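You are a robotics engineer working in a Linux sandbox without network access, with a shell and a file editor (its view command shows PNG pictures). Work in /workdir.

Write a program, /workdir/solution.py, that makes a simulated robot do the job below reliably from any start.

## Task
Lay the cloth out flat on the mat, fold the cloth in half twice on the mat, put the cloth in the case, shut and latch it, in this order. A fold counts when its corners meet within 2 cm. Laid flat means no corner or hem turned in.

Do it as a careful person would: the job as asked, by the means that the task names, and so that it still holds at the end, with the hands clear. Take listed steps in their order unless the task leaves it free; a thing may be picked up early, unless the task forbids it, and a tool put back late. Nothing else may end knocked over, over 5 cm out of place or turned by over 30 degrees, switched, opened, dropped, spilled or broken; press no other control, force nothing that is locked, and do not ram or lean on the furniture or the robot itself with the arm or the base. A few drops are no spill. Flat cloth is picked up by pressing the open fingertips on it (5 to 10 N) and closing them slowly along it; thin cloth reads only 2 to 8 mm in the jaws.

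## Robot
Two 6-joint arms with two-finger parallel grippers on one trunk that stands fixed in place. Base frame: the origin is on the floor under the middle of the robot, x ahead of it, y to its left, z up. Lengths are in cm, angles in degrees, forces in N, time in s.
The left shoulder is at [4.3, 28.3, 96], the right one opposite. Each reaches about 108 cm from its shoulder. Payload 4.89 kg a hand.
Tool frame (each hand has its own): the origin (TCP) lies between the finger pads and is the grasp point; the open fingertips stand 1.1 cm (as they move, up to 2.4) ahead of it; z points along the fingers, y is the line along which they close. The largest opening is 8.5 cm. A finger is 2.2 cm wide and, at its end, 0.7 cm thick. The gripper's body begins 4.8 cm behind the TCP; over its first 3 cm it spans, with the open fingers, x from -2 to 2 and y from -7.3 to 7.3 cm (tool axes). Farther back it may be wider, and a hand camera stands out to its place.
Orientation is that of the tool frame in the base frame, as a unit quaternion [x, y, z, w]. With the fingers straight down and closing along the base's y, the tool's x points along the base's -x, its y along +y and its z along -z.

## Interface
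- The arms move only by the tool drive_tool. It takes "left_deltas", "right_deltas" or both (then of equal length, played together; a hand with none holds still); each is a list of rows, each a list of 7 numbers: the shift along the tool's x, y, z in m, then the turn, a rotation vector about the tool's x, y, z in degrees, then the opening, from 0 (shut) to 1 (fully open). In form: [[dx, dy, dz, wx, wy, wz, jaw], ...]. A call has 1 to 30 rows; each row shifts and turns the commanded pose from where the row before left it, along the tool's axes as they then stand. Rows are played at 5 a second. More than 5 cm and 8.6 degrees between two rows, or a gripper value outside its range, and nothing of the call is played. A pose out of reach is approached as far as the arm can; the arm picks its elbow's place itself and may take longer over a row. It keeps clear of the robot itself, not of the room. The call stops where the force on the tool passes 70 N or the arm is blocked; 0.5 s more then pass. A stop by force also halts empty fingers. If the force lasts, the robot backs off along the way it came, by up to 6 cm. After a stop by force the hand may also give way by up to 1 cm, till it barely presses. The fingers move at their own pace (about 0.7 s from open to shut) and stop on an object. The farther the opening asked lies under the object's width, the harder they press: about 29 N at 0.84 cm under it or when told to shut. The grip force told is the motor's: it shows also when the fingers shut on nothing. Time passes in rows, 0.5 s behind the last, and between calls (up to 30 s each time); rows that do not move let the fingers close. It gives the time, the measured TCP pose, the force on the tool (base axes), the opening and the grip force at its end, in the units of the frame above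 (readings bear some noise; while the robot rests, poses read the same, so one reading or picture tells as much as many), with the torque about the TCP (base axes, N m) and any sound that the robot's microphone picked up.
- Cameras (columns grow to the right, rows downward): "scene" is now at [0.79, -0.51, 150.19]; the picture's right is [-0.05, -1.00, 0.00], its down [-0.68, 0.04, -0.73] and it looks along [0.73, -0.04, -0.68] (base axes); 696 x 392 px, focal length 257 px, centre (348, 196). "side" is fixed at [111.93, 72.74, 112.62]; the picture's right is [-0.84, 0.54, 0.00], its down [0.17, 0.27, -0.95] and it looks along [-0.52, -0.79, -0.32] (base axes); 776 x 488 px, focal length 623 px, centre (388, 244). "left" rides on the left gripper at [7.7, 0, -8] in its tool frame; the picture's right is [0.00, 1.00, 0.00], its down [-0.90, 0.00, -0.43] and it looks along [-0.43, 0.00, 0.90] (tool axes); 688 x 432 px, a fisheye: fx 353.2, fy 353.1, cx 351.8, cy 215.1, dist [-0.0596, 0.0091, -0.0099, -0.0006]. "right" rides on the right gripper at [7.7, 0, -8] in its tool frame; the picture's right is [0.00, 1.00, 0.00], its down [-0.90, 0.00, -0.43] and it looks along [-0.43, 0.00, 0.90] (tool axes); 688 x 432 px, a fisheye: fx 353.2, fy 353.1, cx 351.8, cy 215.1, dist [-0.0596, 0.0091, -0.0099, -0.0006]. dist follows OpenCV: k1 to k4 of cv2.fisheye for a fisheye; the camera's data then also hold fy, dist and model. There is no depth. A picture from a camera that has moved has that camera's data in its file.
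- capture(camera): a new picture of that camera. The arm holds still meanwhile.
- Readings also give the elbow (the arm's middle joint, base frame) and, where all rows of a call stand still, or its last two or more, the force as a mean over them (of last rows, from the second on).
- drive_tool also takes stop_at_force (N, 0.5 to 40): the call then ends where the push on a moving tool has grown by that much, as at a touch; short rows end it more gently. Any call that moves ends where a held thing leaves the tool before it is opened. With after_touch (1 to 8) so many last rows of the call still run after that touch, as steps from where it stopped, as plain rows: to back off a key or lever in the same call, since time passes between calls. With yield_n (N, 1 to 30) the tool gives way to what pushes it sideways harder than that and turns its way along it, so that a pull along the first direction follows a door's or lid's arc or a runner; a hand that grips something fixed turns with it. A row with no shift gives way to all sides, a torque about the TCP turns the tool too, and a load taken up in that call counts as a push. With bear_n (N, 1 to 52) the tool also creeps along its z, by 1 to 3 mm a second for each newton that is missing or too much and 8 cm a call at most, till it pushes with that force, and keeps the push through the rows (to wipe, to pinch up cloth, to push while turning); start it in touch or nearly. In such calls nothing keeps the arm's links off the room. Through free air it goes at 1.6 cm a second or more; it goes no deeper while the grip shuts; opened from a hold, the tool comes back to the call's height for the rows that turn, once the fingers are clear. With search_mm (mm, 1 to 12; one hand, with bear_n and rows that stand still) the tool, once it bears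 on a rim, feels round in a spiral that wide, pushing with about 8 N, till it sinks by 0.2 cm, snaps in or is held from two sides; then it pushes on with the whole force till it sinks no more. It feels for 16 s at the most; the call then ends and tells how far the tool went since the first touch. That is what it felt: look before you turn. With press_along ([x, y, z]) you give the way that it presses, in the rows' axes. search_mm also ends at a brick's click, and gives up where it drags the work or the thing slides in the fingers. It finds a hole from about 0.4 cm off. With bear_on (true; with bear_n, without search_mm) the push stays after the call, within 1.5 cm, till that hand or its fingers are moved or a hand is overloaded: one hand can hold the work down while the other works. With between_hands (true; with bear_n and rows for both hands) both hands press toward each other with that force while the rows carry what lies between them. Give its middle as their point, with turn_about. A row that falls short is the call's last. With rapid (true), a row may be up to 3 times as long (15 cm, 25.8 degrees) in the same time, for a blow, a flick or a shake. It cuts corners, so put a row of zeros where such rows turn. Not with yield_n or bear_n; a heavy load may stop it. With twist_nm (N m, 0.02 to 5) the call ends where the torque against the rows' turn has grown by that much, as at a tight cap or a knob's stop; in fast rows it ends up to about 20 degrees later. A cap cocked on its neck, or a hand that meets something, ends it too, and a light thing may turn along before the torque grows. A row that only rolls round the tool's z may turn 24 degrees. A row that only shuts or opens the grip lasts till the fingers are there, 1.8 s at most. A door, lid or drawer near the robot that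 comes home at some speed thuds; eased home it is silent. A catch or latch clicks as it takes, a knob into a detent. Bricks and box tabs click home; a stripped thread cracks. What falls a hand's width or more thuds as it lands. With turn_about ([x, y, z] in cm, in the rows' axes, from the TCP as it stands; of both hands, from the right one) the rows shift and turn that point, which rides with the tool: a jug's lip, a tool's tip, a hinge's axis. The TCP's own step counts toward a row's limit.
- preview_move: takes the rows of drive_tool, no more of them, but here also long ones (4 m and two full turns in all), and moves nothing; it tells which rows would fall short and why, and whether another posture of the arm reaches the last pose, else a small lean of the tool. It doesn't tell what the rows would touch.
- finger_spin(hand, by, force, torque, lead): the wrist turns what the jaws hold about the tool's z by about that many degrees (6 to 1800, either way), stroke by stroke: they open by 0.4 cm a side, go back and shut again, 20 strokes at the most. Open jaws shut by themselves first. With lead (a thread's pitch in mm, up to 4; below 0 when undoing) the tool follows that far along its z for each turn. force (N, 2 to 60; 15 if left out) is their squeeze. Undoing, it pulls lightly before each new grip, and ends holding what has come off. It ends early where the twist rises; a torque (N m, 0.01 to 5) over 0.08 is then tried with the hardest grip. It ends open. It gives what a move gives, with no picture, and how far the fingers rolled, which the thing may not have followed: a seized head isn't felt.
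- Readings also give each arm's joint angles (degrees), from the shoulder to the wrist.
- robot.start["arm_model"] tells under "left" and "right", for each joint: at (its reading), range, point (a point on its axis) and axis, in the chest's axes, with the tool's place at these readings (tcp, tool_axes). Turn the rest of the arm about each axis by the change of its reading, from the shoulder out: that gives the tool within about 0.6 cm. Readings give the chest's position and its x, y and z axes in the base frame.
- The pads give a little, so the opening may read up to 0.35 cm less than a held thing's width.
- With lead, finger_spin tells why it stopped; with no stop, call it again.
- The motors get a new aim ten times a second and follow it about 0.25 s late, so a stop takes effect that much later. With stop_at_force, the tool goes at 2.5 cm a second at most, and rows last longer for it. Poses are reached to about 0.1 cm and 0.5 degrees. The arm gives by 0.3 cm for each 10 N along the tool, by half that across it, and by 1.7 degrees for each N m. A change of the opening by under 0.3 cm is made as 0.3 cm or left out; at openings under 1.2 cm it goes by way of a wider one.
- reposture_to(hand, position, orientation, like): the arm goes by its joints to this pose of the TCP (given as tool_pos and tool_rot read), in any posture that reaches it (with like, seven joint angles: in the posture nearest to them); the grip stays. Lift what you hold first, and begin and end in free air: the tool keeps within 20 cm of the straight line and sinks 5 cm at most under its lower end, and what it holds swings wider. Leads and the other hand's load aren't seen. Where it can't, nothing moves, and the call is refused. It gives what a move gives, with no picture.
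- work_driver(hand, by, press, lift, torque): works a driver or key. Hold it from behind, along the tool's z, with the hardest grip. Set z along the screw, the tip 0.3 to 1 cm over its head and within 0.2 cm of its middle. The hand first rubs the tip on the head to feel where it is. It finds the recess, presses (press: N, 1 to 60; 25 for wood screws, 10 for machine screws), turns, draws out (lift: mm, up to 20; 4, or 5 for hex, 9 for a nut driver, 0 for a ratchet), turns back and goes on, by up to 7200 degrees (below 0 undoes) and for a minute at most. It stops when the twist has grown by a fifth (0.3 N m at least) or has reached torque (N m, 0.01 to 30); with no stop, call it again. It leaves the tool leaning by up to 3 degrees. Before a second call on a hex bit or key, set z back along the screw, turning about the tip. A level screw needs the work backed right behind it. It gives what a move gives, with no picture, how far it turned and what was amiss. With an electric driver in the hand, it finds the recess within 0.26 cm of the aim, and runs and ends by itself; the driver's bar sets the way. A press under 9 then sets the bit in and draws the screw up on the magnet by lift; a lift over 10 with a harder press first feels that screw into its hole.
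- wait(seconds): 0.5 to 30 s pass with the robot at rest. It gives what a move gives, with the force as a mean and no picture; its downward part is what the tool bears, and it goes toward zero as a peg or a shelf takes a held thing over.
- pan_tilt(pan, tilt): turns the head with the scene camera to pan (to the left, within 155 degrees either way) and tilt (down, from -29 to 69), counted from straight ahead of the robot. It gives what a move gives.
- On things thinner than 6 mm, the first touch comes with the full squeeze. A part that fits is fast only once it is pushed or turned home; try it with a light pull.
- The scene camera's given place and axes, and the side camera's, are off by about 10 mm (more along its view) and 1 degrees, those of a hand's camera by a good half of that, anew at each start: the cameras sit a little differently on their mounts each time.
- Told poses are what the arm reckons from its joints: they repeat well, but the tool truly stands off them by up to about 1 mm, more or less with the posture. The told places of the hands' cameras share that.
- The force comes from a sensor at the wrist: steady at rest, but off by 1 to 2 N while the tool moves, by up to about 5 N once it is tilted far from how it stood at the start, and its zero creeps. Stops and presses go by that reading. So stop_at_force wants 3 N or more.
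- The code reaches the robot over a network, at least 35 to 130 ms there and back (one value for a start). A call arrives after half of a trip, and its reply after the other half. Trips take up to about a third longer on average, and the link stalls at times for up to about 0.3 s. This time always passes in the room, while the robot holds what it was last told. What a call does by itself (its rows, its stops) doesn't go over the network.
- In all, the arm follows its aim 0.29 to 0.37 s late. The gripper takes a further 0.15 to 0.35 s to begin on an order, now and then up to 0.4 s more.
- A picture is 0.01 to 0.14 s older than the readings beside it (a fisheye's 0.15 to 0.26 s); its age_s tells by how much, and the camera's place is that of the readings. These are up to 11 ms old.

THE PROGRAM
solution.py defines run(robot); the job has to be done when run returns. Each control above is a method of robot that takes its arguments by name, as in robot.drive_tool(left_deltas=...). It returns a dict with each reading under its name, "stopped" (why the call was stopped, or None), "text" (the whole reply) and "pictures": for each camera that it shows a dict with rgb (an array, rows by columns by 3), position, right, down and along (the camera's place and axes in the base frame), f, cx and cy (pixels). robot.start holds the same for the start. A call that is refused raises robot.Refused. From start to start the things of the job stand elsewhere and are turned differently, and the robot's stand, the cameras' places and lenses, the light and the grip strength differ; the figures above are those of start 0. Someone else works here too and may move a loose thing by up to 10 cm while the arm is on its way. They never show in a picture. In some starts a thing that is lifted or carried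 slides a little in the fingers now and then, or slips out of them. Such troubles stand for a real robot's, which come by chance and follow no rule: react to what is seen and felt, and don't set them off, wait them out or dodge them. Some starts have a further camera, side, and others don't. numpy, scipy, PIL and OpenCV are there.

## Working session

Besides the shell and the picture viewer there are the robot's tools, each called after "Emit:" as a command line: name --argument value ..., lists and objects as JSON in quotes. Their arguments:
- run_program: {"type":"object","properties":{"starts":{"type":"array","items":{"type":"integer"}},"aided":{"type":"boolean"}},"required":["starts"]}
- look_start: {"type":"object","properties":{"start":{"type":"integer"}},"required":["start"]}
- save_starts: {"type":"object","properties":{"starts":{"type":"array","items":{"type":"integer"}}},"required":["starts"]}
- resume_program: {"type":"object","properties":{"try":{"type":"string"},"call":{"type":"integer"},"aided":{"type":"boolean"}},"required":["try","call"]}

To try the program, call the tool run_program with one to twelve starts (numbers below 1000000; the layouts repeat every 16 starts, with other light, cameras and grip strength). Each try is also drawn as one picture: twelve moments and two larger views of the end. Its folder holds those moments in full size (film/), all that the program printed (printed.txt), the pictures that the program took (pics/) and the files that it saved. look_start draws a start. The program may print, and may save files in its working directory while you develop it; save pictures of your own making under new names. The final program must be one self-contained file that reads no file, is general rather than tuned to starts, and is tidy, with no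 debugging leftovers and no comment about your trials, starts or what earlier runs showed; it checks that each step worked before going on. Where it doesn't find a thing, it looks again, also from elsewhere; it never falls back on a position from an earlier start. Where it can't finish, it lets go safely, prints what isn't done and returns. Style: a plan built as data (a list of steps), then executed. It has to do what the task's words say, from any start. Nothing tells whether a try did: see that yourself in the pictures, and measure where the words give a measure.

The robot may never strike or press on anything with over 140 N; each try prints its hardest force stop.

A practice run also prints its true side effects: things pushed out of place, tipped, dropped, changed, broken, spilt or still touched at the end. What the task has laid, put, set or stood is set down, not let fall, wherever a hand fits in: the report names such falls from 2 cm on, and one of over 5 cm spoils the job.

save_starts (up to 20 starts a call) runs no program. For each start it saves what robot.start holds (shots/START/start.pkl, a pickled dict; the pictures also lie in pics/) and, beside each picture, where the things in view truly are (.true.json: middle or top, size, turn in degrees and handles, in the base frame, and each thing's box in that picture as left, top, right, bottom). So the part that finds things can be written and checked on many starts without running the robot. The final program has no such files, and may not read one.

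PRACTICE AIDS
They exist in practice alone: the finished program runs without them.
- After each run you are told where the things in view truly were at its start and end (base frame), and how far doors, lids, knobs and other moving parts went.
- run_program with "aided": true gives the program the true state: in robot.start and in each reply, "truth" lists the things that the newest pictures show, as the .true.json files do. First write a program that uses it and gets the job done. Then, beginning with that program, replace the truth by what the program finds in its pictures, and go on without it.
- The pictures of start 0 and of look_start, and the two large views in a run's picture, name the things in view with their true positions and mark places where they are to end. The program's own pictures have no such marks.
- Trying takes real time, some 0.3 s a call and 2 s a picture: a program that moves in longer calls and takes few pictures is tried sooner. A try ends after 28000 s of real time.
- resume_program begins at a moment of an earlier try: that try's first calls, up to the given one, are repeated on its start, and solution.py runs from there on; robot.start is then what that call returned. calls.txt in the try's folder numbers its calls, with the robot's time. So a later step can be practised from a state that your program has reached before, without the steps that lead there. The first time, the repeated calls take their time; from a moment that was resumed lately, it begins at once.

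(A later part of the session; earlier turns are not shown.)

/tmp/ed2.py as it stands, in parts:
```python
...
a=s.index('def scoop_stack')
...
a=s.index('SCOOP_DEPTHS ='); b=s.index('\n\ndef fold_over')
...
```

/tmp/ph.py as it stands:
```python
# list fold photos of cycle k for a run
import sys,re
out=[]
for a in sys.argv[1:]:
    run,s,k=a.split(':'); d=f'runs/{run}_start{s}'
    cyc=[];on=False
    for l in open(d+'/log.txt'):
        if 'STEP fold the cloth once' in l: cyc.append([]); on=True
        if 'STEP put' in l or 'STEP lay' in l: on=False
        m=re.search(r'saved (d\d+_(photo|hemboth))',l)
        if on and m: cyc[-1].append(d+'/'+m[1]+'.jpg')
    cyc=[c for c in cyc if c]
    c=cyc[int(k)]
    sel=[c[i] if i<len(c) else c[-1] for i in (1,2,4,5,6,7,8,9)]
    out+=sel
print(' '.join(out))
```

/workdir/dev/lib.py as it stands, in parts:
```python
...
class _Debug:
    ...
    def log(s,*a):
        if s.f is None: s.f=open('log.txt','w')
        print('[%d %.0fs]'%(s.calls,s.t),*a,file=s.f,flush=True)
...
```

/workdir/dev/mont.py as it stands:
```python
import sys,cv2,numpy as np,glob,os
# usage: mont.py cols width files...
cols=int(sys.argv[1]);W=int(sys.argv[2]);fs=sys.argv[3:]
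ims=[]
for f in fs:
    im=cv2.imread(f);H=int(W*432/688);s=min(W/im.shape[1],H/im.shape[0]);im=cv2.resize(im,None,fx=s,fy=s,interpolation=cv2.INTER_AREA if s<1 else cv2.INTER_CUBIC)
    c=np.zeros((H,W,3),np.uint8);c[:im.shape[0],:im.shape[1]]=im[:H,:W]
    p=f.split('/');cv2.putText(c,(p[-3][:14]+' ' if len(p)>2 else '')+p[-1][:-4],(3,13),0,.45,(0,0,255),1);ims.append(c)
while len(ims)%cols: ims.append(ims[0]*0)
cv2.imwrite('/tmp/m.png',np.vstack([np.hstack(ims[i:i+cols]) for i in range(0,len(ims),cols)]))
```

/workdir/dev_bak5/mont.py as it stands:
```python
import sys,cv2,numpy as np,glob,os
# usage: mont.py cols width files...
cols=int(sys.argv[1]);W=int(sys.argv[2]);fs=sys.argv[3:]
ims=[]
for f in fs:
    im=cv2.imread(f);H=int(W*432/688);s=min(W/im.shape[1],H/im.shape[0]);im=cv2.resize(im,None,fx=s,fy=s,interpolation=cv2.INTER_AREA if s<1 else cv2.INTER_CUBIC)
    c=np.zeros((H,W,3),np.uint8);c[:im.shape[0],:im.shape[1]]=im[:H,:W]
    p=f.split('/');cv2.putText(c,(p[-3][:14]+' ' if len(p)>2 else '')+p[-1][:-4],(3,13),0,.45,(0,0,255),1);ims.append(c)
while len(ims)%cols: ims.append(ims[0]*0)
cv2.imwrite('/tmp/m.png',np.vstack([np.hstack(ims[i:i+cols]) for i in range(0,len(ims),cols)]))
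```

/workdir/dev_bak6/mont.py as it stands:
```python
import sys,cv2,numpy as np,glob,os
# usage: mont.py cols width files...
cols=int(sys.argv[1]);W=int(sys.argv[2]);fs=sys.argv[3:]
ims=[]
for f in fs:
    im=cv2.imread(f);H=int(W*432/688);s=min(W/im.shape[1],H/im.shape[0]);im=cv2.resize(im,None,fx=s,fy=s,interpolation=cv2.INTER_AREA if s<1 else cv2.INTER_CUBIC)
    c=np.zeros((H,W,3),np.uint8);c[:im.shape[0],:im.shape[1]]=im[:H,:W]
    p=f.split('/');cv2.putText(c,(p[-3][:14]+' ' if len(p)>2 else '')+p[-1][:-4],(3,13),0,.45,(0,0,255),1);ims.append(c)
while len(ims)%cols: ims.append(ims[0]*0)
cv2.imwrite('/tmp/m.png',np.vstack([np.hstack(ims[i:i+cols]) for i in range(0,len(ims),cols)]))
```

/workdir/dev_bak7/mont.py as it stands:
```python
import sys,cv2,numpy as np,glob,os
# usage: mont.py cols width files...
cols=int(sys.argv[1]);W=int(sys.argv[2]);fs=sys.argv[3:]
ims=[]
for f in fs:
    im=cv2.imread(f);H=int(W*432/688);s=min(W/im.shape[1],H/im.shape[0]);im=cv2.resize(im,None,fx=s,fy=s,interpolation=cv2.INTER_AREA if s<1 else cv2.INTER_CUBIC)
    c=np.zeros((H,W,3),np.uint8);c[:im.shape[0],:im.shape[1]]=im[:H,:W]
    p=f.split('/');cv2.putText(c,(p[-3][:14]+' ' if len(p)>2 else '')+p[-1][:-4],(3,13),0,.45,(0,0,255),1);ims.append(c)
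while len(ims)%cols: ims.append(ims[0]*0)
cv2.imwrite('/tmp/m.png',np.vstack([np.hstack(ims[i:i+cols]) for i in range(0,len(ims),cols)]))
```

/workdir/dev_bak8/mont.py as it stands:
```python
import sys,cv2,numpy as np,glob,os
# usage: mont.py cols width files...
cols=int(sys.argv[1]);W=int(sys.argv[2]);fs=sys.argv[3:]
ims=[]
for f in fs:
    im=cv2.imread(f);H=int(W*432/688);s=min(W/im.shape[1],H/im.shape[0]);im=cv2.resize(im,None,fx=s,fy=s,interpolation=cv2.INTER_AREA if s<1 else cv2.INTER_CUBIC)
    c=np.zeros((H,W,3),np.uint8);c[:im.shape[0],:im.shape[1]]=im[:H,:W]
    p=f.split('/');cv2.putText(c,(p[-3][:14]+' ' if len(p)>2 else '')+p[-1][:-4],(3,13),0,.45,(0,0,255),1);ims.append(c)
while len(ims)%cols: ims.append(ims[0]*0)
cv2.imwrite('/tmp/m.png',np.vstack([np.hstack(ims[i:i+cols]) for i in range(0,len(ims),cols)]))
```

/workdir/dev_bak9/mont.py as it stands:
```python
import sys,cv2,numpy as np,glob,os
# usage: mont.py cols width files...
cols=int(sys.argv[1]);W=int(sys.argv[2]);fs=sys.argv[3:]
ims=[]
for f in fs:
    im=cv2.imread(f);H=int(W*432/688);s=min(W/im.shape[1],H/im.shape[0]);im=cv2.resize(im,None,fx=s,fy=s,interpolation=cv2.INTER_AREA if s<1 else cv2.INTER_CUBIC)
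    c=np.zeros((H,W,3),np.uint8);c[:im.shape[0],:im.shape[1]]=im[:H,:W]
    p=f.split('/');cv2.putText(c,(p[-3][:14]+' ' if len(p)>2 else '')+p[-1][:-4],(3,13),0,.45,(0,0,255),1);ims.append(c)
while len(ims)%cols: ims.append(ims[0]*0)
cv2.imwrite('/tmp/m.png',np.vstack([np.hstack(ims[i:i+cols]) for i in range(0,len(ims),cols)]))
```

```bash
cd /workdir; python3 dev/mont.py 3 660 runs/104_start112/d009_*.jpg runs/104_start112/d010_*.jpg runs/104_start113/d021*.jpg runs/104_start120/d064_look.jpg runs/104_start120/d065_brink.jpg runs/104_start122/d010_look.jpg runs/104_start122/d011_brink.jpg runs/104_start122/d039_look.jpg runs/104_start122/d040_brink.jpg runs/104_start127/d044_look.jpg runs/104_start127/d046_brink.jpg; ls runs/104_start112/d00* runs/104_start113/d02*
```

```text
runs/104_start112/d001_look.jpg
runs/104_start112/d002_close.jpg
runs/104_start112/d003_look.jpg
runs/104_start112/d004_close.jpg
runs/104_start112/d005_photo.jpg
runs/104_start112/d006_look.jpg
runs/104_start112/d007_close.jpg
runs/104_start112/d008_photo.jpg
runs/104_start112/d009_look.jpg
runs/104_start113/d020_brink.jpg
runs/104_start113/d021_brink.jpg
runs/104_start113/d022_brink.jpg
runs/104_start113/d023_brink.jpg
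runs/104_start113/d024_brink.jpg
runs/104_start113/d025_brink.jpg
runs/104_start113/d026_brink.jpg
runs/104_start113/d027_brink.jpg
runs/104_start113/d028_brink.jpg
runs/104_start113/d029_brink.jpg
```

View /tmp/m.png

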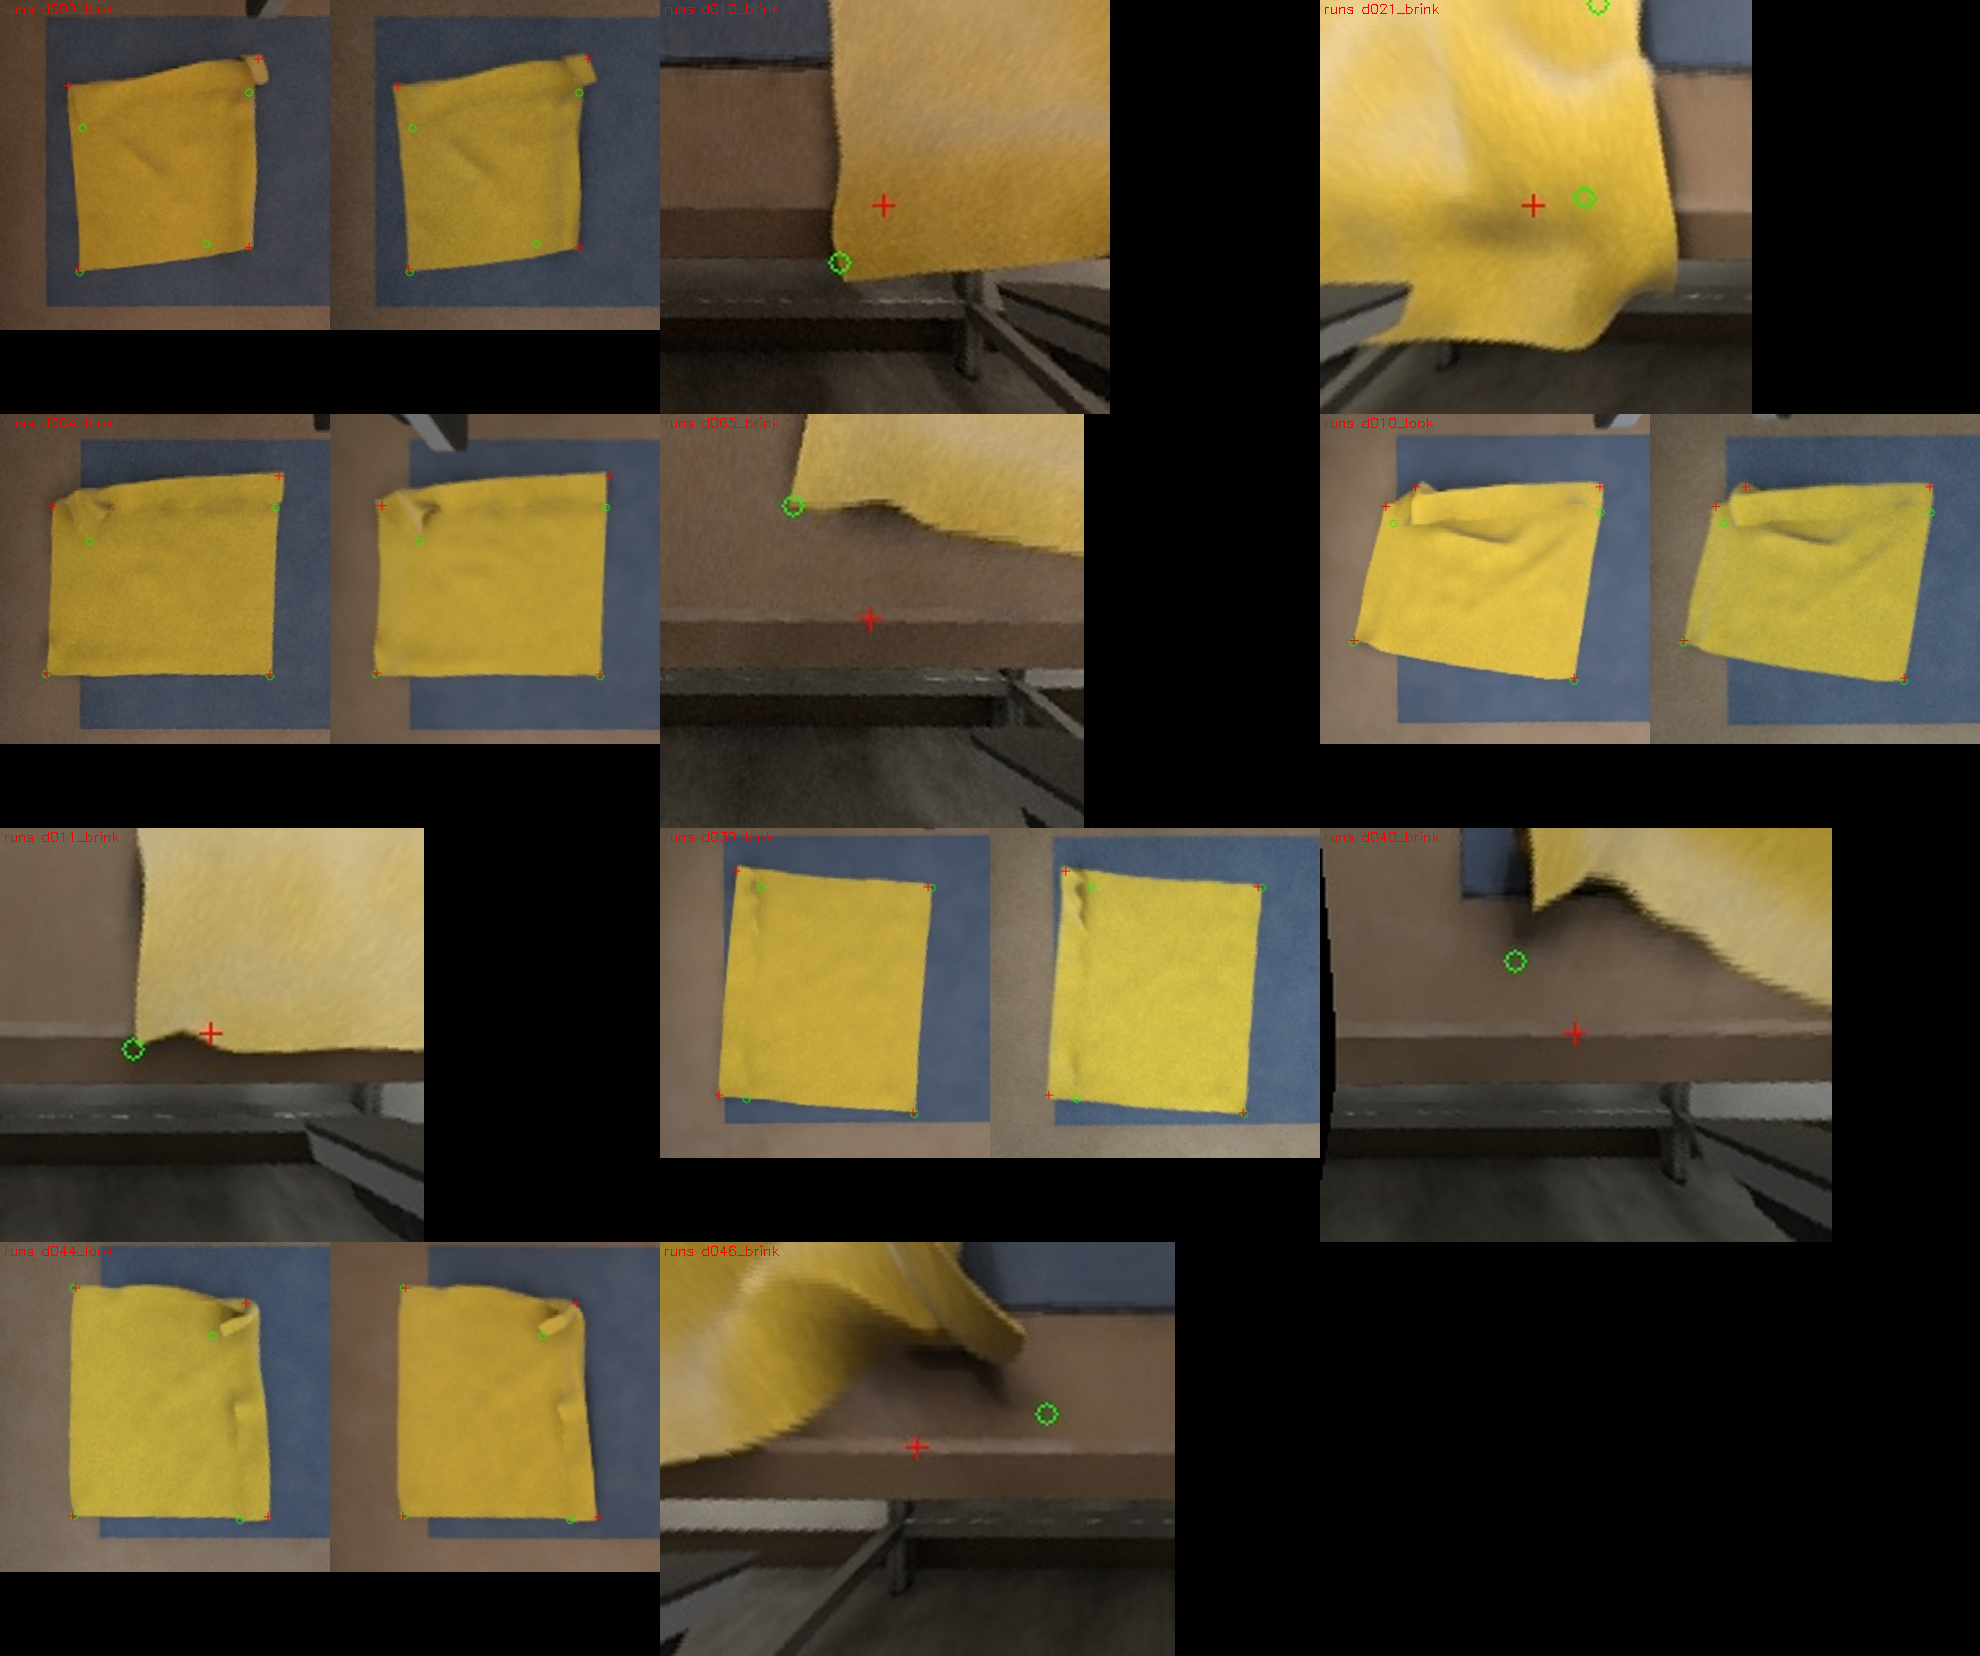

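```bash
cd /workdir; grep -v "  view\|landed" runs/104_start119/log.txt | awk -F'[][ s]+' '$3>1040' | cut -c1-220 | head -60; grep -v "  view\|landed" runs/104_start119/log.txt | grep -B5 "slipped" | cut -c1-240
```

```text
[458 1042s]   drive  l [77.7 -3.4 75.  -8.   0.3  0.7] w0.16 F[ 0.5 -1.1 -0.4] | r [ 88.1 -21.2  75.7  90.5  -0.   21.8] w0.16 F[-1.7  0.9 -0.9]  
[458 1042s] GRIP [('left', 0, 4.3, array([77.7, -3.5]), 0.16, True)]
[459 1046s]   drive  l [ 62.3   1.6 101.7 -89.8  -0.5  -1.9] w0.16 F[-0.1  0.  -0.4] | r [ 62.2 -17.7 101.6  89.8  -0.1   2.3] w0.16 F[ 0.5  0.6 -0.5]  
[460 1048s]   drive {'stop_at_force': 3.0} l [ 62.3   2.3 101.6 -89.8  -0.6  -2.2] w0.16 F[-0.2 -1.5 -0.6] | r [ 62.3 -18.4 101.6  89.8  -0.2   2.4] w0.16 F[ 0.2  2.4 -0.8] stopped in row 6 (left hand): the force on the 
[460 1048s] STRETCHED 20.6 0.16 0.16
[461 1048s]   saved d065_photo
[462 1055s]   drive  l [ 89.2   2.3  76.6 -89.8   6.6  -1.1] w0.16 F[-1.2 -1.7 -0.2] | r [ 89.2 -18.2  76.5  90.2   0.3   1. ] w0.16 F[ 0.5  2.2 -0.5]  
[463 1056s]   drive  l [ 91.1   2.3  75.9 -89.8   8.   -1. ] w0.16 F[-0.8 -1.3 -0.3] | r [ 91.1 -18.2  75.9  90.2   0.3   1. ] w0.16 F[-0.3  1.9 -0.1]  
[464 1058s]   drive  l [ 91.1   2.3  75.9 -89.8   8.4  -0.9] w2.96 F[-0.7 -0.3 -0.4] | r [ 91.1 -18.2  75.8  90.2   0.4   0.9] w0.16 F[-0.   1.  -0.4]  
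[465 1059s]   drive  l [ 91.1   2.3  82.8 -89.8  10.   -1.4] w2.96 F[-0.5  0.3 -0.9] | r [ 91.1 -18.2  75.8  90.2   0.4   0.9] w0.16 F[ 0.4  0.4 -0.4]  
[466 1061s]   drive  l [ 91.1   2.3  82.8 -89.8  10.   -1.4] w2.96 F[-0.5  0.2 -0.9] | r [ 91.1 -18.2  75.8  90.2   0.4   0.9] w2.96 F[ 0.   0.4 -0.6]  
[467 1063s]   drive  l [ 91.1   2.3  82.8 -89.8  10.   -1.4] w2.96 F[-0.3  0.2 -1.1] | r [ 91.  -18.3  82.8  90.2   0.4   0.9] w2.96 F[ 0.4  0.5 -1.2]  
[468 1068s]   drive  l [ 72.2  -0.3 110.2  -0.3   0.3  -0.3] w8.53 F[-0.4  0.5 -0.4] | r [ 73.2 -26.9 110.4   0.   -0.1   0.1] w8.53 F[ 0.4  0.5 -0.8]  
[471 1068s] TRUE cloth look [[89.6, 4.7, 75.9], [72.0, -5.5, 74.4], [86.1, -3.3, 75.0], [89.8, -15.9, 75.0]] top 79.3 d01,12,23,30,02,13=[20.4 14.3 13.1 20.6  8.8 20.6] open 0.30
[471 1068s] area 225
[471 1068s]   saved d066_look
[471 1068s] flat? [ 9.72 13.09 22.93 17.68] [20.96 21.53] gaps [1.13 3.18 0.19 0.28] hem 3.1 over 7.0
[471 1068s] CHOOSE ['opened'] 0.3 False 0
[472 1073s]   drive  l [ 72.2  -0.3 110.2  -0.2   0.3  -0.3] w8.53 F[-0.4  0.6 -0.5] | r [ 49.9 -47.  109.3   0.1  -0.2  -0.2] w8.53 F[ 0.9  0.5 -0.8]  
[472 1073s] TROUBLE the cloth is out of the left hand's reach
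[473 1077s]   drive  l [ 50.   47.  109.3  -0.3  -0.1  -0.1] w8.53 F[-0.3  0.6 -0.4] | r [ 50.  -47.  109.3   0.1  -0.2  -0.2] w8.53 F[ 1.   0.5 -0.9]  
[473 1077s] STEP lay the cloth out flat
[477 1083s]   drive  l [ 78.    8.7 110.2  -0.3  -0.2   0.2] w8.53 F[-0.6  0.9 -0.3] | r [ 82.7 -20.7 110.3   0.1  -0.    0.1] w8.53 F[ 0.1  0.  -0.8]  
[480 1083s] TRUE cloth look [[89.6, 4.7, 75.9], [72.0, -5.5, 74.4], [86.1, -3.3, 75.0], [89.8, -15.9, 75.0]] top 79.3 d01,12,23,30,02,13=[20.4 14.3 13.1 20.6  8.8 20.6] open 0.30
[480 1083s] area 225
[480 1083s]   saved d067_look
[480 1083s] flat? [ 9.51 14.02 22.84 17.4 ] [21.31 21.54] gaps [0.89 3.4  0.25 0.15] hem 3.3 over 6.7
[480 1083s] CHOOSE [] 0.3 False 0
[481 1088s]   drive  l [ 78.    8.7 110.2  -0.3  -0.2   0.2] w8.53 F[-0.3  0.7 -0.1] | r [ 49.9 -46.8 109.1  -0.5   0.3   0.2] w8.53 F[ 0.7  0.7 -1.3]  
[481 1088s] TROUBLE the cloth is out of the left hand's reach
[482 1092s]   drive  l [ 50.   47.  109.    0.2   0.   -0.3] w8.53 F[-0.2  0.5 -0.3] | r [ 49.9 -46.8 109.1  -0.5   0.3   0.2] w8.53 F[ 0.6  0.9 -0.7]  
[482 1092s] STEP lay the cloth out flat
[486 1098s]   drive  l [ 77.9   8.8 110.3  -0.3   0.3  -0. ] w8.53 F[-0.6  0.5 -0.2] | r [ 82.5 -20.5 110.    0.1  -0.1  -0.3] w8.53 F[ 0.   0.3 -0.6]  
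[489 1098s] TRUE cloth look [[89.6, 4.7, 75.9], [72.0, -5.5, 74.4], [86.1, -3.3, 75.0], [89.8, -15.9, 75.0]] top 79.3 d01,12,23,30,02,13=[20.4 14.3 13.1 20.6  8.8 20.6] open 0.30
[489 1098s] area 225
[489 1098s]   saved d068_look
[489 1098s] flat? [ 9.51 13.98 22.76 17.16] [21.42 21.15] gaps [0.77 3.17 0.27 0.3 ] hem 3.28 over 6.7
[489 1098s] CHOOSE [] 0.3 False 0
[490 1103s]   drive  l [ 78.    8.8 110.3  -0.3   0.3  -0. ] w8.53 F[-0.6  0.7 -0.3] | r [ 50.  -47.  109.3   0.1   0.   -0.2] w8.53 F[ 0.6  0.6 -0.7]  
[490 1103s] TIME LIMIT
[159 356s]   drive {'stop_at_force': 3.0} l [ 62.3   2.8 101.3 -90.   -0.3  -2.3] w0.16 F[0.1 0.2 0. ] | r [ 62.2 -18.8 101.   90.1   0.2   2.6] w0.00 F[ 0.2  0.7 -0.1] stopped in row 7 (right hand): the held thing left the tool; the comman
[159 356s] STRETCHED 21.6 0.16 0.0
[160 356s]   saved d012_photo
[161 363s]   drive  l [ 88.7   2.7  76.5 -90.    5.5   0.2] w0.16 F[-0.1  0.   0.3] | r [ 88.8 -18.6  76.5  90.   -0.1   0.1] w0.00 F[0.1 0.4 0.1]  
[162 364s]   drive  l [ 90.6   2.6  75.7 -90.    6.9   0.2] w0.16 F[-0.1 -0.3  0.4] | r [ 90.6 -18.6  75.8  90.   -0.1   0.1] w0.00 F[0.  0.2 0.4]  
[162 364s] TROUBLE the cloth slipped out of the fingers
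```

```bash
cd /workdir; cat > /tmp/an20.py <<'EOF'
import re,sys,glob,numpy as np
from ast import literal_eval as L
np.set_printoptions(precision=1,suppress=True,floatmode='fixed',sign=' ')
for run in sys.argv[1].split(','):
  for d in sorted(glob.glob('runs/'+run+'_*')):
    for l in open(d+'/log.txt'):
        m=re.search(r'RISES \[(.*?)\] at \[(.*?)\]',l)
        if m: r=np.array(m[1].split(),float); C=np.array(m[2].split(),float).reshape(4,2)
        m=re.search(r'TRUE cloth rises (\[\[.*?\]\])',l)
        if m:
            K=np.array(L(m[1])); z=np.array([K[np.argmin(np.linalg.norm(K[:,:2]-c,axis=1)),2]-74.3 for c in C])
            print(d[5:],l.split(']')[0],'est',r,'true',z)
EOF
python3 /tmp/an20.py 104; for s in 115 124 127 117; do echo == $s; grep -v "  view\|drive\|landed\|saved" runs/104_start$s/log.txt | grep -A3 "TRUE cloth laid" | cut -c1-200;  grep "folded?\|crease at\|FACE" runs/104_start$s/log.txt | cut -c1-150; done
```

```text
104_start112 [277 565s est [ 0.2  0.5  0.2  0.5] true [ 0.2  0.5  0.0  0.3]
104_start113 [382 797s est [ 0.1 -0.2  0.0  0.3] true [ 0.0  0.0  0.0  0.5]
104_start114 [426 940s est [-0.2  0.3  0.0 -0.2] true [ 0.0  0.3  0.0  0.0]
104_start115 [179 359s est [ 0.2  0.1  0.1 -0.0] true [ 0.0  0.0  0.0  0.1]
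104_start115 [479 1010s est [ 0.2  0.1  0.0  0.0] true [ 0.0  0.0  0.0  0.0]
104_start116 [205 430s est [ 0.0  0.2  0.5 -0.0] true [ 0.0  0.0  0.2  0.0]
104_start116 [507 1095s est [ 0.1  0.6  1.6  0.8] true [ 0.0  0.5  2.0  1.2]
104_start117 [190 385s est [-0.2 -0.1 -0.1 -0.1] true [ 0.0  0.0  0.0  0.1]
104_start119 [327 744s est [-0.0 -0.2  0.1  0.2] true [ 0.0  0.0  0.0  0.2]
104_start120 [190 392s est [ 0.1  0.1  0.1  0.5] true [ 0.0  0.0  0.0  0.4]
104_start123 [224 440s est [-0.1 -0.1 -0.0 -0.2] true [ 0.0  0.0  0.0  0.0]
104_start123 [287 570s est [-0.0 -0.2  0.1 -0.1] true [ 0.0  0.0  0.0  0.0]
104_start124 [267 555s est [-0.2 -0.1  0.0 -0.2] true [ 0.0  0.0  0.3  0.0]
104_start124 [330 672s est [-0.1 -0.1  0.1 -0.1] true [ 0.0  0.0  0.3  0.0]
104_start127 [442 857s est [ 0.2  1.1  1.1  0.2] true [ 0.0  0.7  1.0  0.0]
== 115
[231 468s] TRUE cloth laid [[69.0, -12.1, 74.6], [68.9, -11.0, 74.3], [68.3, -11.1, 74.4], [68.9, -11.1, 74.5]] top 76.6 d01,12,23,30,02,13=[1.1 0.6 0.6 1.  1.2 0.2] open 0.27
[235 473s] TRUE cloth look [[69.0, -12.1, 74.6], [68.9, -11.0, 74.3], [68.3, -11.1, 74.4], [68.9, -11.1, 74.5]] top 76.6 d01,12,23,30,02,13=[1.1 0.6 0.6 1.  1.2 0.2] open 0.27
[235 473s] area 207
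[235 473s] folded? [0.37 0.56 0.67 1.06] gaps [0.17 0.17 0.24 0.92] out 0.18 area 0.279
[164 329s] FACE [0.16, 0.16] [array([57.71, 11.27, 74.4 ]), array([ 57.61, -11.9 ,  74.38])]
[218 442s] FACE [0.21, 0.21] [array([57.72, 19.49, 74.36]), array([57.79,  9.31, 74.61])]
[235 473s] folded? [0.37 0.56 0.67 1.06] gaps [0.17 0.17 0.24 0.92] out 0.18 area 0.279
[391 829s] FACE [0.16, 0.16] [array([57.65, 11.42, 74.32]), array([ 57.64, -11.45,  74.32])]
[415 878s] FACE [0.16, 0.16] [array([57.67, 11.95, 74.38]), array([ 57.62, -11.96,  74.38])]
[439 927s] FACE [0.16, 0.16] [array([57.73, 12.01, 74.4 ]), array([ 57.61, -11.94,  74.36])]
[464 980s] FACE [0.16, 0.16] [array([57.7 , 11.68, 74.33]), array([ 57.65, -11.73,  74.35])]
[518 1093s] FACE [0.21, 0.21] [array([57.67, 20.01, 74.47]), array([57.72,  9.58, 74.53])]
== 124
[382 778s] TRUE cloth laid [[68.9, -5.5, 74.3], [69.1, -5.6, 74.3], [69.3, -6.3, 74.9], [68.9, -5.5, 74.6]] top 77.0 d01,12,23,30,02,13=[0.2 0.9 0.9 0.3 1.1 0.4] open 0.27
[386 783s] TRUE cloth look [[68.9, -5.5, 74.3], [69.1, -5.6, 74.3], [69.3, -6.3, 74.9], [68.9, -5.5, 74.6]] top 77.0 d01,12,23,30,02,13=[0.2 0.9 0.9 0.3 1.1 0.4] open 0.27
[386 783s] area 201
[386 783s] folded? [0.14 0.33 0.53 0.62] gaps [0.12 0.23 0.54 0.78] out 0.28 area 0.27
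[252 526s] FACE [0.15, 0.15] [array([57.73, 17.66, 74.41]), array([57.72, -5.34, 74.38])]
[315 643s] FACE [0.15, 0.15] [array([57.78, 18.02, 74.43]), array([57.69, -5.44, 74.39])]
[369 753s] FACE [0.2, 0.2] [array([57.77, 19.43, 74.3 ]), array([57.76,  9.74, 74.59])]
[386 783s] folded? [0.14 0.33 0.53 0.62] gaps [0.12 0.23 0.54 0.78] out 0.28 area 0.27
== 127
[494 962s] TRUE cloth laid [[70.0, -13.0, 74.3], [68.7, -12.8, 74.7], [69.1, -12.6, 76.8], [69.3, -12.9, 74.3]] top 76.8 d01,12,23,30,02,13=[1.4 2.1 2.5 0.7 2.7 0.7] open 0.26
[498 968s] TRUE cloth look [[70.0, -13.0, 74.3], [68.7, -12.8, 74.7], [69.1, -12.6, 76.8], [69.3, -12.9, 74.3]] top 76.8 d01,12,23,30,02,13=[1.4 2.1 2.5 0.7 2.7 0.7] open 0.26
[498 968s] area 200
[498 968s] folded? [-0.12  0.43  0.16  0.17] gaps [0.37 0.22 0.3  0.53] out 0.22 area 0.259
[164 321s] FACE [0.16, 0.16] [array([57.6 ,  7.65, 74.6 ]), array([57.56, -8.47, 74.41])]
[198 385s] FACE [0.16, 0.9] [array([57.56,  8.13, 74.46]), array([57.46, -7.58, 74.25])]
[207 397s] FACE [0.16, 0.26] [array([57.61,  7.41, 74.54]), array([57.51, -7.41, 74.31])]
[250 474s] FACE [0.16, 0.16] [array([57.61,  8.04, 74.55]), array([57.6 , -8.12, 74.44])]
[284 537s] FACE [0.16, 0.16] [array([57.57,  8.2 , 74.53]), array([57.53, -7.63, 74.4 ])]
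[384 748s] FACE [0.16, 0.16] [array([57.69, 11.86, 74.55]), array([ 57.57, -11.52,  74.33])]
[427 829s] FACE [0.16, 0.16] [array([57.6 , 11.25, 74.59]), array([ 57.56, -12.4 ,  74.37])]
[481 937s] FACE [0.26, 0.19] [array([57.68, 20.11, 74.52]), array([57.58, 10.  , 74.63])]
[498 968s] folded? [-0.12  0.43  0.16  0.17] gaps [0.37 0.22 0.3  0.53] out 0.22 area 0.259
[515 1002s] crease at -3.4
[518 1006s] crease at 0.88
[530 1026s] FACE [0.26] [array([57.65, 13.84, 74.75])]
[549 1057s] folded? [ 0.14  0.1   0.7  -0.24] gaps [0.51 0.42 0.37 0.07] out 0.34 area 0.26
== 117
[242 495s] TRUE cloth laid [[73.5, -11.2, 74.4], [74.3, -11.4, 74.5], [72.9, -10.7, 74.3], [73.4, -10.7, 74.3]] top 75.9 d01,12,23,30,02,13=[0.8 1.6 0.5 0.5 0.8 1.2] open 0.27
[246 500s] TRUE cloth look [[73.5, -11.2, 74.4], [74.3, -11.4, 74.5], [72.9, -10.7, 74.3], [73.4, -10.7, 74.3]] top 75.9 d01,12,23,30,02,13=[0.8 1.6 0.5 0.5 0.8 1.2] open 0.27
[246 500s] area 199
[246 500s] folded? [0.25 0.15 0.24 0.66] gaps [0.58 0.19 0.06 0.68] out 0.25 area 0.266
[164 333s] FACE [0.15, 0.15] [array([62.63,  7.74, 74.28]), array([62.72, -8.71, 74.29])]
[229 469s] FACE [0.19, 0.19] [array([62.46, 24.55, 74.27]), array([62.63, 14.36, 74.48])]
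[246 500s] folded? [0.25 0.15 0.24 0.66] gaps [0.58 0.19 0.06 0.68] out 0.25 area 0.266
[263 536s] crease at -3.61
[266 540s] crease at 1.09
[278 561s] FACE [0.28] [array([62.58, 15.43, 74.72])]
[297 593s] folded? [ 2.72  1.09  0.22 -0.99] gaps [0.17 1.15 0.45 0.2 ] out 0.32 area 0.277
```

```bash
cd /workdir; cat > /tmp/an21.py <<'EOF'
import re,sys,glob,numpy as np
from ast import literal_eval as L
np.set_printoptions(precision=2,suppress=True,floatmode='fixed',sign=' ')
rows={'mat':[],'case':[]}
for run in sys.argv[1].split(','):
  for d in sorted(glob.glob('runs/'+run+'_*')):
    step=''
    for l in open(d+'/log.txt'):
        if 'STEP' in l: step='case' if 'case' in l else 'mat'
        m=re.search(r'TRUE cloth (.*?) (\[\[.*?\]\])',l)
        if m: K=np.array(L(m[2]))
        m=re.search(r'folded\? \[(.*?)\] gaps \[(.*?)\] out (\S+) area (\S+)',l)
        if m:
            e=np.array(m[1].split(),float); g=np.array(m[2].split(),float); i=3 if step=='mat' else 1
            est=0.5+0.5*(e[i]+e[i-1])+1.3*g[i]
            rows[step].append((est,max(np.linalg.norm(a-b) for a in K for b in K),max(np.linalg.norm(a[:2]-b[:2]) for a in K for b in K),e,g,float(m[3]),float(m[4]),d[5:]))
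for k,R in rows.items():
    print(k)
    for r in sorted(R,key=lambda r:r[0]): print('  est %.2f true %.1f xy %.1f'%r[:3],*r[3:],'BAD' if r[1]>2 else '')
EOF
python3 /tmp/an21.py 100,101,102,103,104; python3 /tmp/ph.py 104:127:0
```

```text
mat
  est 0.81 true 2.3 xy 2.1 [ 0.27  0.56  0.16 -0.22] [ 0.06  0.34  0.14  0.26] 0.18 0.262 103_start98 BAD
  est 0.83 true 0.4 xy 0.4 [ 0.30  0.76 -0.02  0.05] [ 0.14  0.33  0.22  0.24] 0.18 0.265 104_start123 
  est 1.06 true 0.7 xy 0.7 [ 0.25  0.49  0.09  0.40] [ 0.36  0.20  0.31  0.24] 0.16 0.266 102_start87 
  est 1.08 true 1.2 xy 1.1 [-0.05  0.21  0.12  0.31] [ 0.20  0.11  0.26  0.28] 0.24 0.261 104_start114 
  est 1.09 true 2.7 xy 2.6 [ 0.36  0.38  0.19  0.31] [ 0.25  0.18  0.20  0.26] 0.17 0.266 103_start96 BAD
  est 1.13 true 0.9 xy 0.8 [ 0.25  0.30  0.33  0.33] [ 0.15  0.14  0.43  0.23] 0.23 0.267 102_start92 
  est 1.20 true 0.7 xy 0.6 [-0.10  0.45  0.59 -0.13] [ 0.44  0.19  0.30  0.36] 0.25 0.262 102_start82 
  est 1.23 true 1.0 xy 1.0 [ 0.40  0.44  0.23  0.73] [ 0.28  0.09  0.40  0.19] 0.21 0.272 104_start113 
  est 1.23 true 1.2 xy 1.2 [ 0.21  0.57  0.51  0.02] [ 0.23  0.34  0.32  0.36] 0.23 0.266 103_start96 
  est 1.27 true 1.0 xy 0.6 [ 0.39  0.60  0.43  0.19] [ 0.14  0.30  0.27  0.35] 0.2 0.27 103_start99 
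  est 1.28 true 1.4 xy 1.3 [ 0.30  0.42 -0.19  0.82] [ 0.26  0.39  0.27  0.36] 0.16 0.267 104_start116 
  est 1.29 true 1.1 xy 1.1 [ 0.52  0.34  0.01  0.76] [ 0.26  0.24  0.10  0.31] 0.22 0.271 102_start85 
  est 1.32 true 0.8 xy 0.8 [ 0.29  0.26  0.37  0.04] [ 0.17  0.45  0.38  0.47] 0.34 0.264 102_start80 
  est 1.35 true 2.7 xy 1.3 [-0.12  0.43  0.16  0.17] [ 0.37  0.22  0.30  0.53] 0.22 0.259 104_start127 BAD
  est 1.38 true 0.7 xy 0.6 [ 0.12  0.45  0.25  0.27] [ 0.13  0.08  0.31  0.48] 0.29 0.265 103_start111 
  est 1.39 true 1.2 xy 0.9 [ 0.15  0.68  0.61  0.33] [ 0.46  0.05  0.38  0.32] 0.15 0.271 102_start84 
  est 1.39 true 2.3 xy 1.9 [ 0.22  0.42  0.23  0.45] [ 0.41  0.19  0.22  0.42] 0.21 0.267 102_start86 BAD
  est 1.39 true 1.6 xy 1.1 [ 0.59  0.37  0.17  0.47] [ 0.22  0.30  0.42  0.44] 0.27 0.269 103_start108 
  est 1.43 true 1.2 xy 0.7 [ 0.11  0.16  0.41  0.22] [ 0.07  0.31  0.20  0.47] 0.33 0.263 103_start107 
  est 1.45 true 0.7 xy 0.7 [ 0.39  0.39  0.19  0.60] [ 0.30  0.24  0.42  0.43] 0.2 0.268 104_start120 
  est 1.52 true 1.0 xy 0.9 [ 0.59  0.29  0.15  0.78] [ 0.44  0.14  0.23  0.43] 0.16 0.271 104_start112 
  est 1.53 true 0.9 xy 0.9 [ 0.43  0.30  0.21  0.70] [ 0.43  0.24  0.14  0.44] 0.26 0.27 103_start107 
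  est 1.54 true 2.6 xy 2.6 [ 0.00  0.77  0.52 -0.03] [ 0.14  0.28  0.16  0.61] 0.32 0.266 102_start87 BAD
  est 1.54 true 3.1 xy 3.1 [ 0.14  0.43  0.40  0.51] [ 0.31  0.32  0.26  0.45] 0.26 0.268 103_start100 BAD
  est 1.58 true 1.0 xy 0.9 [ 0.22  0.48  0.25  0.16] [ 0.15  0.31  0.18  0.67] 0.19 0.263 103_start97 
  est 1.61 true 1.4 xy 1.4 [ 0.56  0.39  0.58  0.94] [ 0.63  0.22  0.75  0.27] 0.23 0.277 103_start106 
  est 1.61 true 1.1 xy 1.1 [ 0.06  0.47  0.78  0.17] [ 0.44  0.17  0.35  0.49] 0.2 0.268 102_start89 
  est 1.62 true 1.0 xy 1.0 [ 0.53  0.29  0.07  0.61] [ 0.18  0.42  0.16  0.60] 0.22 0.268 103_start103 
  est 1.72 true 1.3 xy 1.3 [ 0.40  0.38  0.19  0.38] [ 0.28  0.22  0.30  0.72] 0.33 0.267 100_start53 
  est 1.78 true 1.3 xy 1.3 [ 0.52  0.43  0.17  0.59] [ 0.21  0.32  0.27  0.69] 0.26 0.27 102_start80 
  est 1.83 true 1.6 xy 1.6 [ 0.25  0.15  0.24  0.66] [ 0.58  0.19  0.06  0.68] 0.25 0.266 104_start117 
  est 1.84 true 1.5 xy 1.5 [ 0.41  0.59  1.45  0.43] [ 0.43  0.24  0.37  0.31] 0.38 0.282 102_start83 
  est 1.90 true 4.1 xy 4.1 [ 0.19  0.42  1.86  0.11] [ 0.08  0.16  1.63  0.32] 0.4 0.277 102_start85 BAD
  est 2.00 true 1.6 xy 1.1 [ 0.20  0.54  0.58  0.27] [ 0.20  0.22  0.23  0.83] 0.22 0.269 102_start86 
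  est 2.09 true 1.1 xy 0.9 [ 0.14  0.33  0.53  0.62] [ 0.12  0.23  0.54  0.78] 0.28 0.27 104_start124 
  est 2.10 true 3.2 xy 3.2 [ 0.35  0.51  0.33  0.78] [ 0.14  0.30  0.18  0.80] 0.15 0.272 102_start90 BAD
  est 2.31 true 2.3 xy 2.1 [ 0.41  0.50  0.95  0.02] [ 0.49  0.15  0.26  1.02] 0.25 0.27 102_start81 BAD
  est 2.37 true 1.9 xy 1.9 [ 0.19  0.36  0.78  0.87] [ 0.56  0.24  0.43  0.80] 0.27 0.274 103_start101 
  est 2.56 true 1.2 xy 1.2 [ 0.37  0.56  0.67  1.06] [ 0.17  0.17  0.24  0.92] 0.18 0.279 104_start115 
case
  est 0.98 true 2.8 xy 2.4 [ 0.05  0.14  0.97 -0.33] [ 0.16  0.30  0.44  0.06] 0.17 0.261 103_start100 BAD
  est 1.06 true 0.9 xy 0.9 [ 0.22 -0.15  0.56 -0.22] [ 0.23  0.40  0.31  0.27] 0.16 0.257 104_start116 
  est 1.12 true 13.6 xy 13.4 [ 0.60  0.57 -0.52  2.66] [ 2.22  0.03  2.78  1.04] 1.66 0.273 101_start53 BAD
  est 1.17 true 1.4 xy 1.1 [ 0.14  0.10  0.70 -0.24] [ 0.51  0.42  0.37  0.07] 0.34 0.26 104_start127 
  est 1.19 true 1.5 xy 1.5 [ 0.43  0.03  1.51 -0.11] [ 0.42  0.35  0.90  0.03] 0.18 0.268 103_start106 
  est 1.27 true 0.9 xy 0.9 [ 0.43 -0.05  0.56 -0.39] [ 0.37  0.45  0.36  0.06] 0.19 0.258 104_start120 
  est 1.35 true 1.4 xy 1.4 [-0.09  0.29  0.29 -0.02] [ 0.25  0.58  0.26  0.11] 0.46 0.259 102_start80 
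  est 1.41 true 1.2 xy 1.0 [ 0.53  0.10  0.39 -0.24] [ 0.23  0.46  0.17  0.02] 0.35 0.261 104_start112 
  est 1.59 true 1.6 xy 1.6 [ 1.02  0.19  0.53 -0.53] [ 0.23  0.37  0.21  0.07] 0.28 0.264 103_start107 
  est 1.61 true 1.5 xy 1.5 [ 0.68  0.14  0.61 -0.47] [ 0.20  0.54  0.49  0.05] 0.26 0.262 103_start111 
  est 1.66 true 1.6 xy 1.6 [ 1.58 -0.25  0.77  0.63] [ 0.74  0.38  0.25  0.09] 0.28 0.278 104_start123 
  est 1.67 true 1.5 xy 1.5 [ 0.65  0.12  0.92 -0.49] [ 0.20  0.60  0.56  0.04] 0.32 0.264 103_start107 
  est 1.80 true 1.2 xy 1.2 [ 1.03 -0.05  0.62  0.15] [ 0.53  0.62  0.41  0.14] 0.54 0.27 104_start113 
  est 1.91 true 1.1 xy 1.1 [ 0.34  0.66  0.34 -0.31] [ 0.89  0.70  0.45  0.21] 0.17 0.26 103_start97 
  est 2.00 true 0.9 xy 0.9 [ 0.77  0.18  0.42 -0.22] [ 0.20  0.79  0.16  0.06] 0.19 0.264 103_start108 
  est 2.01 true 3.1 xy 2.4 [ 1.52  0.17  0.91 -0.52] [ 0.18  0.51  0.40  0.12] 0.42 0.272 103_start99 BAD
  est 2.01 true 1.0 xy 1.0 [ 0.88  0.17  0.25 -0.25] [ 0.16  0.76  0.27  0.17] 0.34 0.262 102_start92 
  est 2.03 true 2.9 xy 2.5 [ 1.52  0.27  0.69  0.13] [ 0.53  0.49  0.40  0.06] 0.36 0.276 103_start96 BAD
  est 2.06 true 1.4 xy 1.2 [ 0.65  0.10  0.67 -0.03] [ 0.30  0.91  0.40  0.09] 0.27 0.266 103_start103 
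  est 2.38 true 1.9 xy 1.9 [ 1.06  0.63  0.58 -0.33] [ 0.34  0.80  0.31  0.16] 0.19 0.271 102_start84 
  est 2.42 true 2.7 xy 2.6 [ 1.31  0.59  0.85 -0.48] [ 0.09  0.75  0.23  0.05] 0.36 0.275 103_start98 BAD
  est 2.64 true 2.5 xy 2.3 [ 1.88  0.19  0.51 -0.29] [ 0.22  0.85  0.07  0.05] 0.22 0.273 103_start96 BAD
  est 3.26 true 7.1 xy 6.7 [ 1.80  1.74  2.47  0.33] [ 1.32  0.76  2.27  0.10] 1.59 0.304 102_start87 BAD
  est 3.28 true 3.5 xy 3.2 [ 1.67  1.15  1.21 -0.51] [ 0.20  1.05  0.38  0.10] 0.49 0.285 102_start86 BAD
  est 3.90 true 3.3 xy 3.3 [ 2.72  1.09  0.22 -0.99] [ 0.17  1.15  0.45  0.20] 0.32 0.277 104_start117 BAD
  est 4.01 true 4.1 xy 4.0 [ 2.90  1.39  0.08 -0.61] [ 0.38  1.05  0.61  0.13] 0.54 0.286 102_start85 BAD
  est 6.27 true 8.5 xy 8.5 [ 4.10 -0.78  2.05  0.55] [ 1.44  3.16  1.34  0.06] 1.35 0.298 100_start53 BAD
runs/104_start127/d078_photo.jpg runs/104_start127/d079_photo.jpg runs/104_start127/d081_photo.jpg runs/104_start127/d082_photo.jpg runs/104_start127/d083_photo.jpg runs/104_start127/d086_photo.jpg runs/104_start127/d087_photo.jpg runs/104_start127/d088_hemboth.jpg
```

```bash
cd /workdir; ls runs/104_start127/d08* runs/104_start127/d09* | tr '\n' ' '; python3 dev/mont.py 4 490 runs/104_start127/d08[1-9]* runs/104_start127/d09[0-9]*
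```

```text
runs/104_start127/d080_photo.jpg runs/104_start127/d081_photo.jpg runs/104_start127/d082_photo.jpg runs/104_start127/d083_photo.jpg runs/104_start127/d084_brink.jpg runs/104_start127/d085_brink.jpg runs/104_start127/d086_photo.jpg runs/104_start127/d087_photo.jpg runs/104_start127/d088_hemboth.jpg runs/104_start127/d089_photo.jpg runs/104_start127/d090_look.jpg runs/104_start127/d091_crease.jpg runs/104_start127/d092_crease.jpg runs/104_start127/d093_photo.jpg runs/104_start127/d094_brink.jpg runs/104_start127/d095_photo.jpg runs/104_start127/d096_photo.jpg runs/104_start127/d097_photo.jpg runs/104_start127/d098_photo.jpg runs/104_start127/d099_photo.jpg 
```

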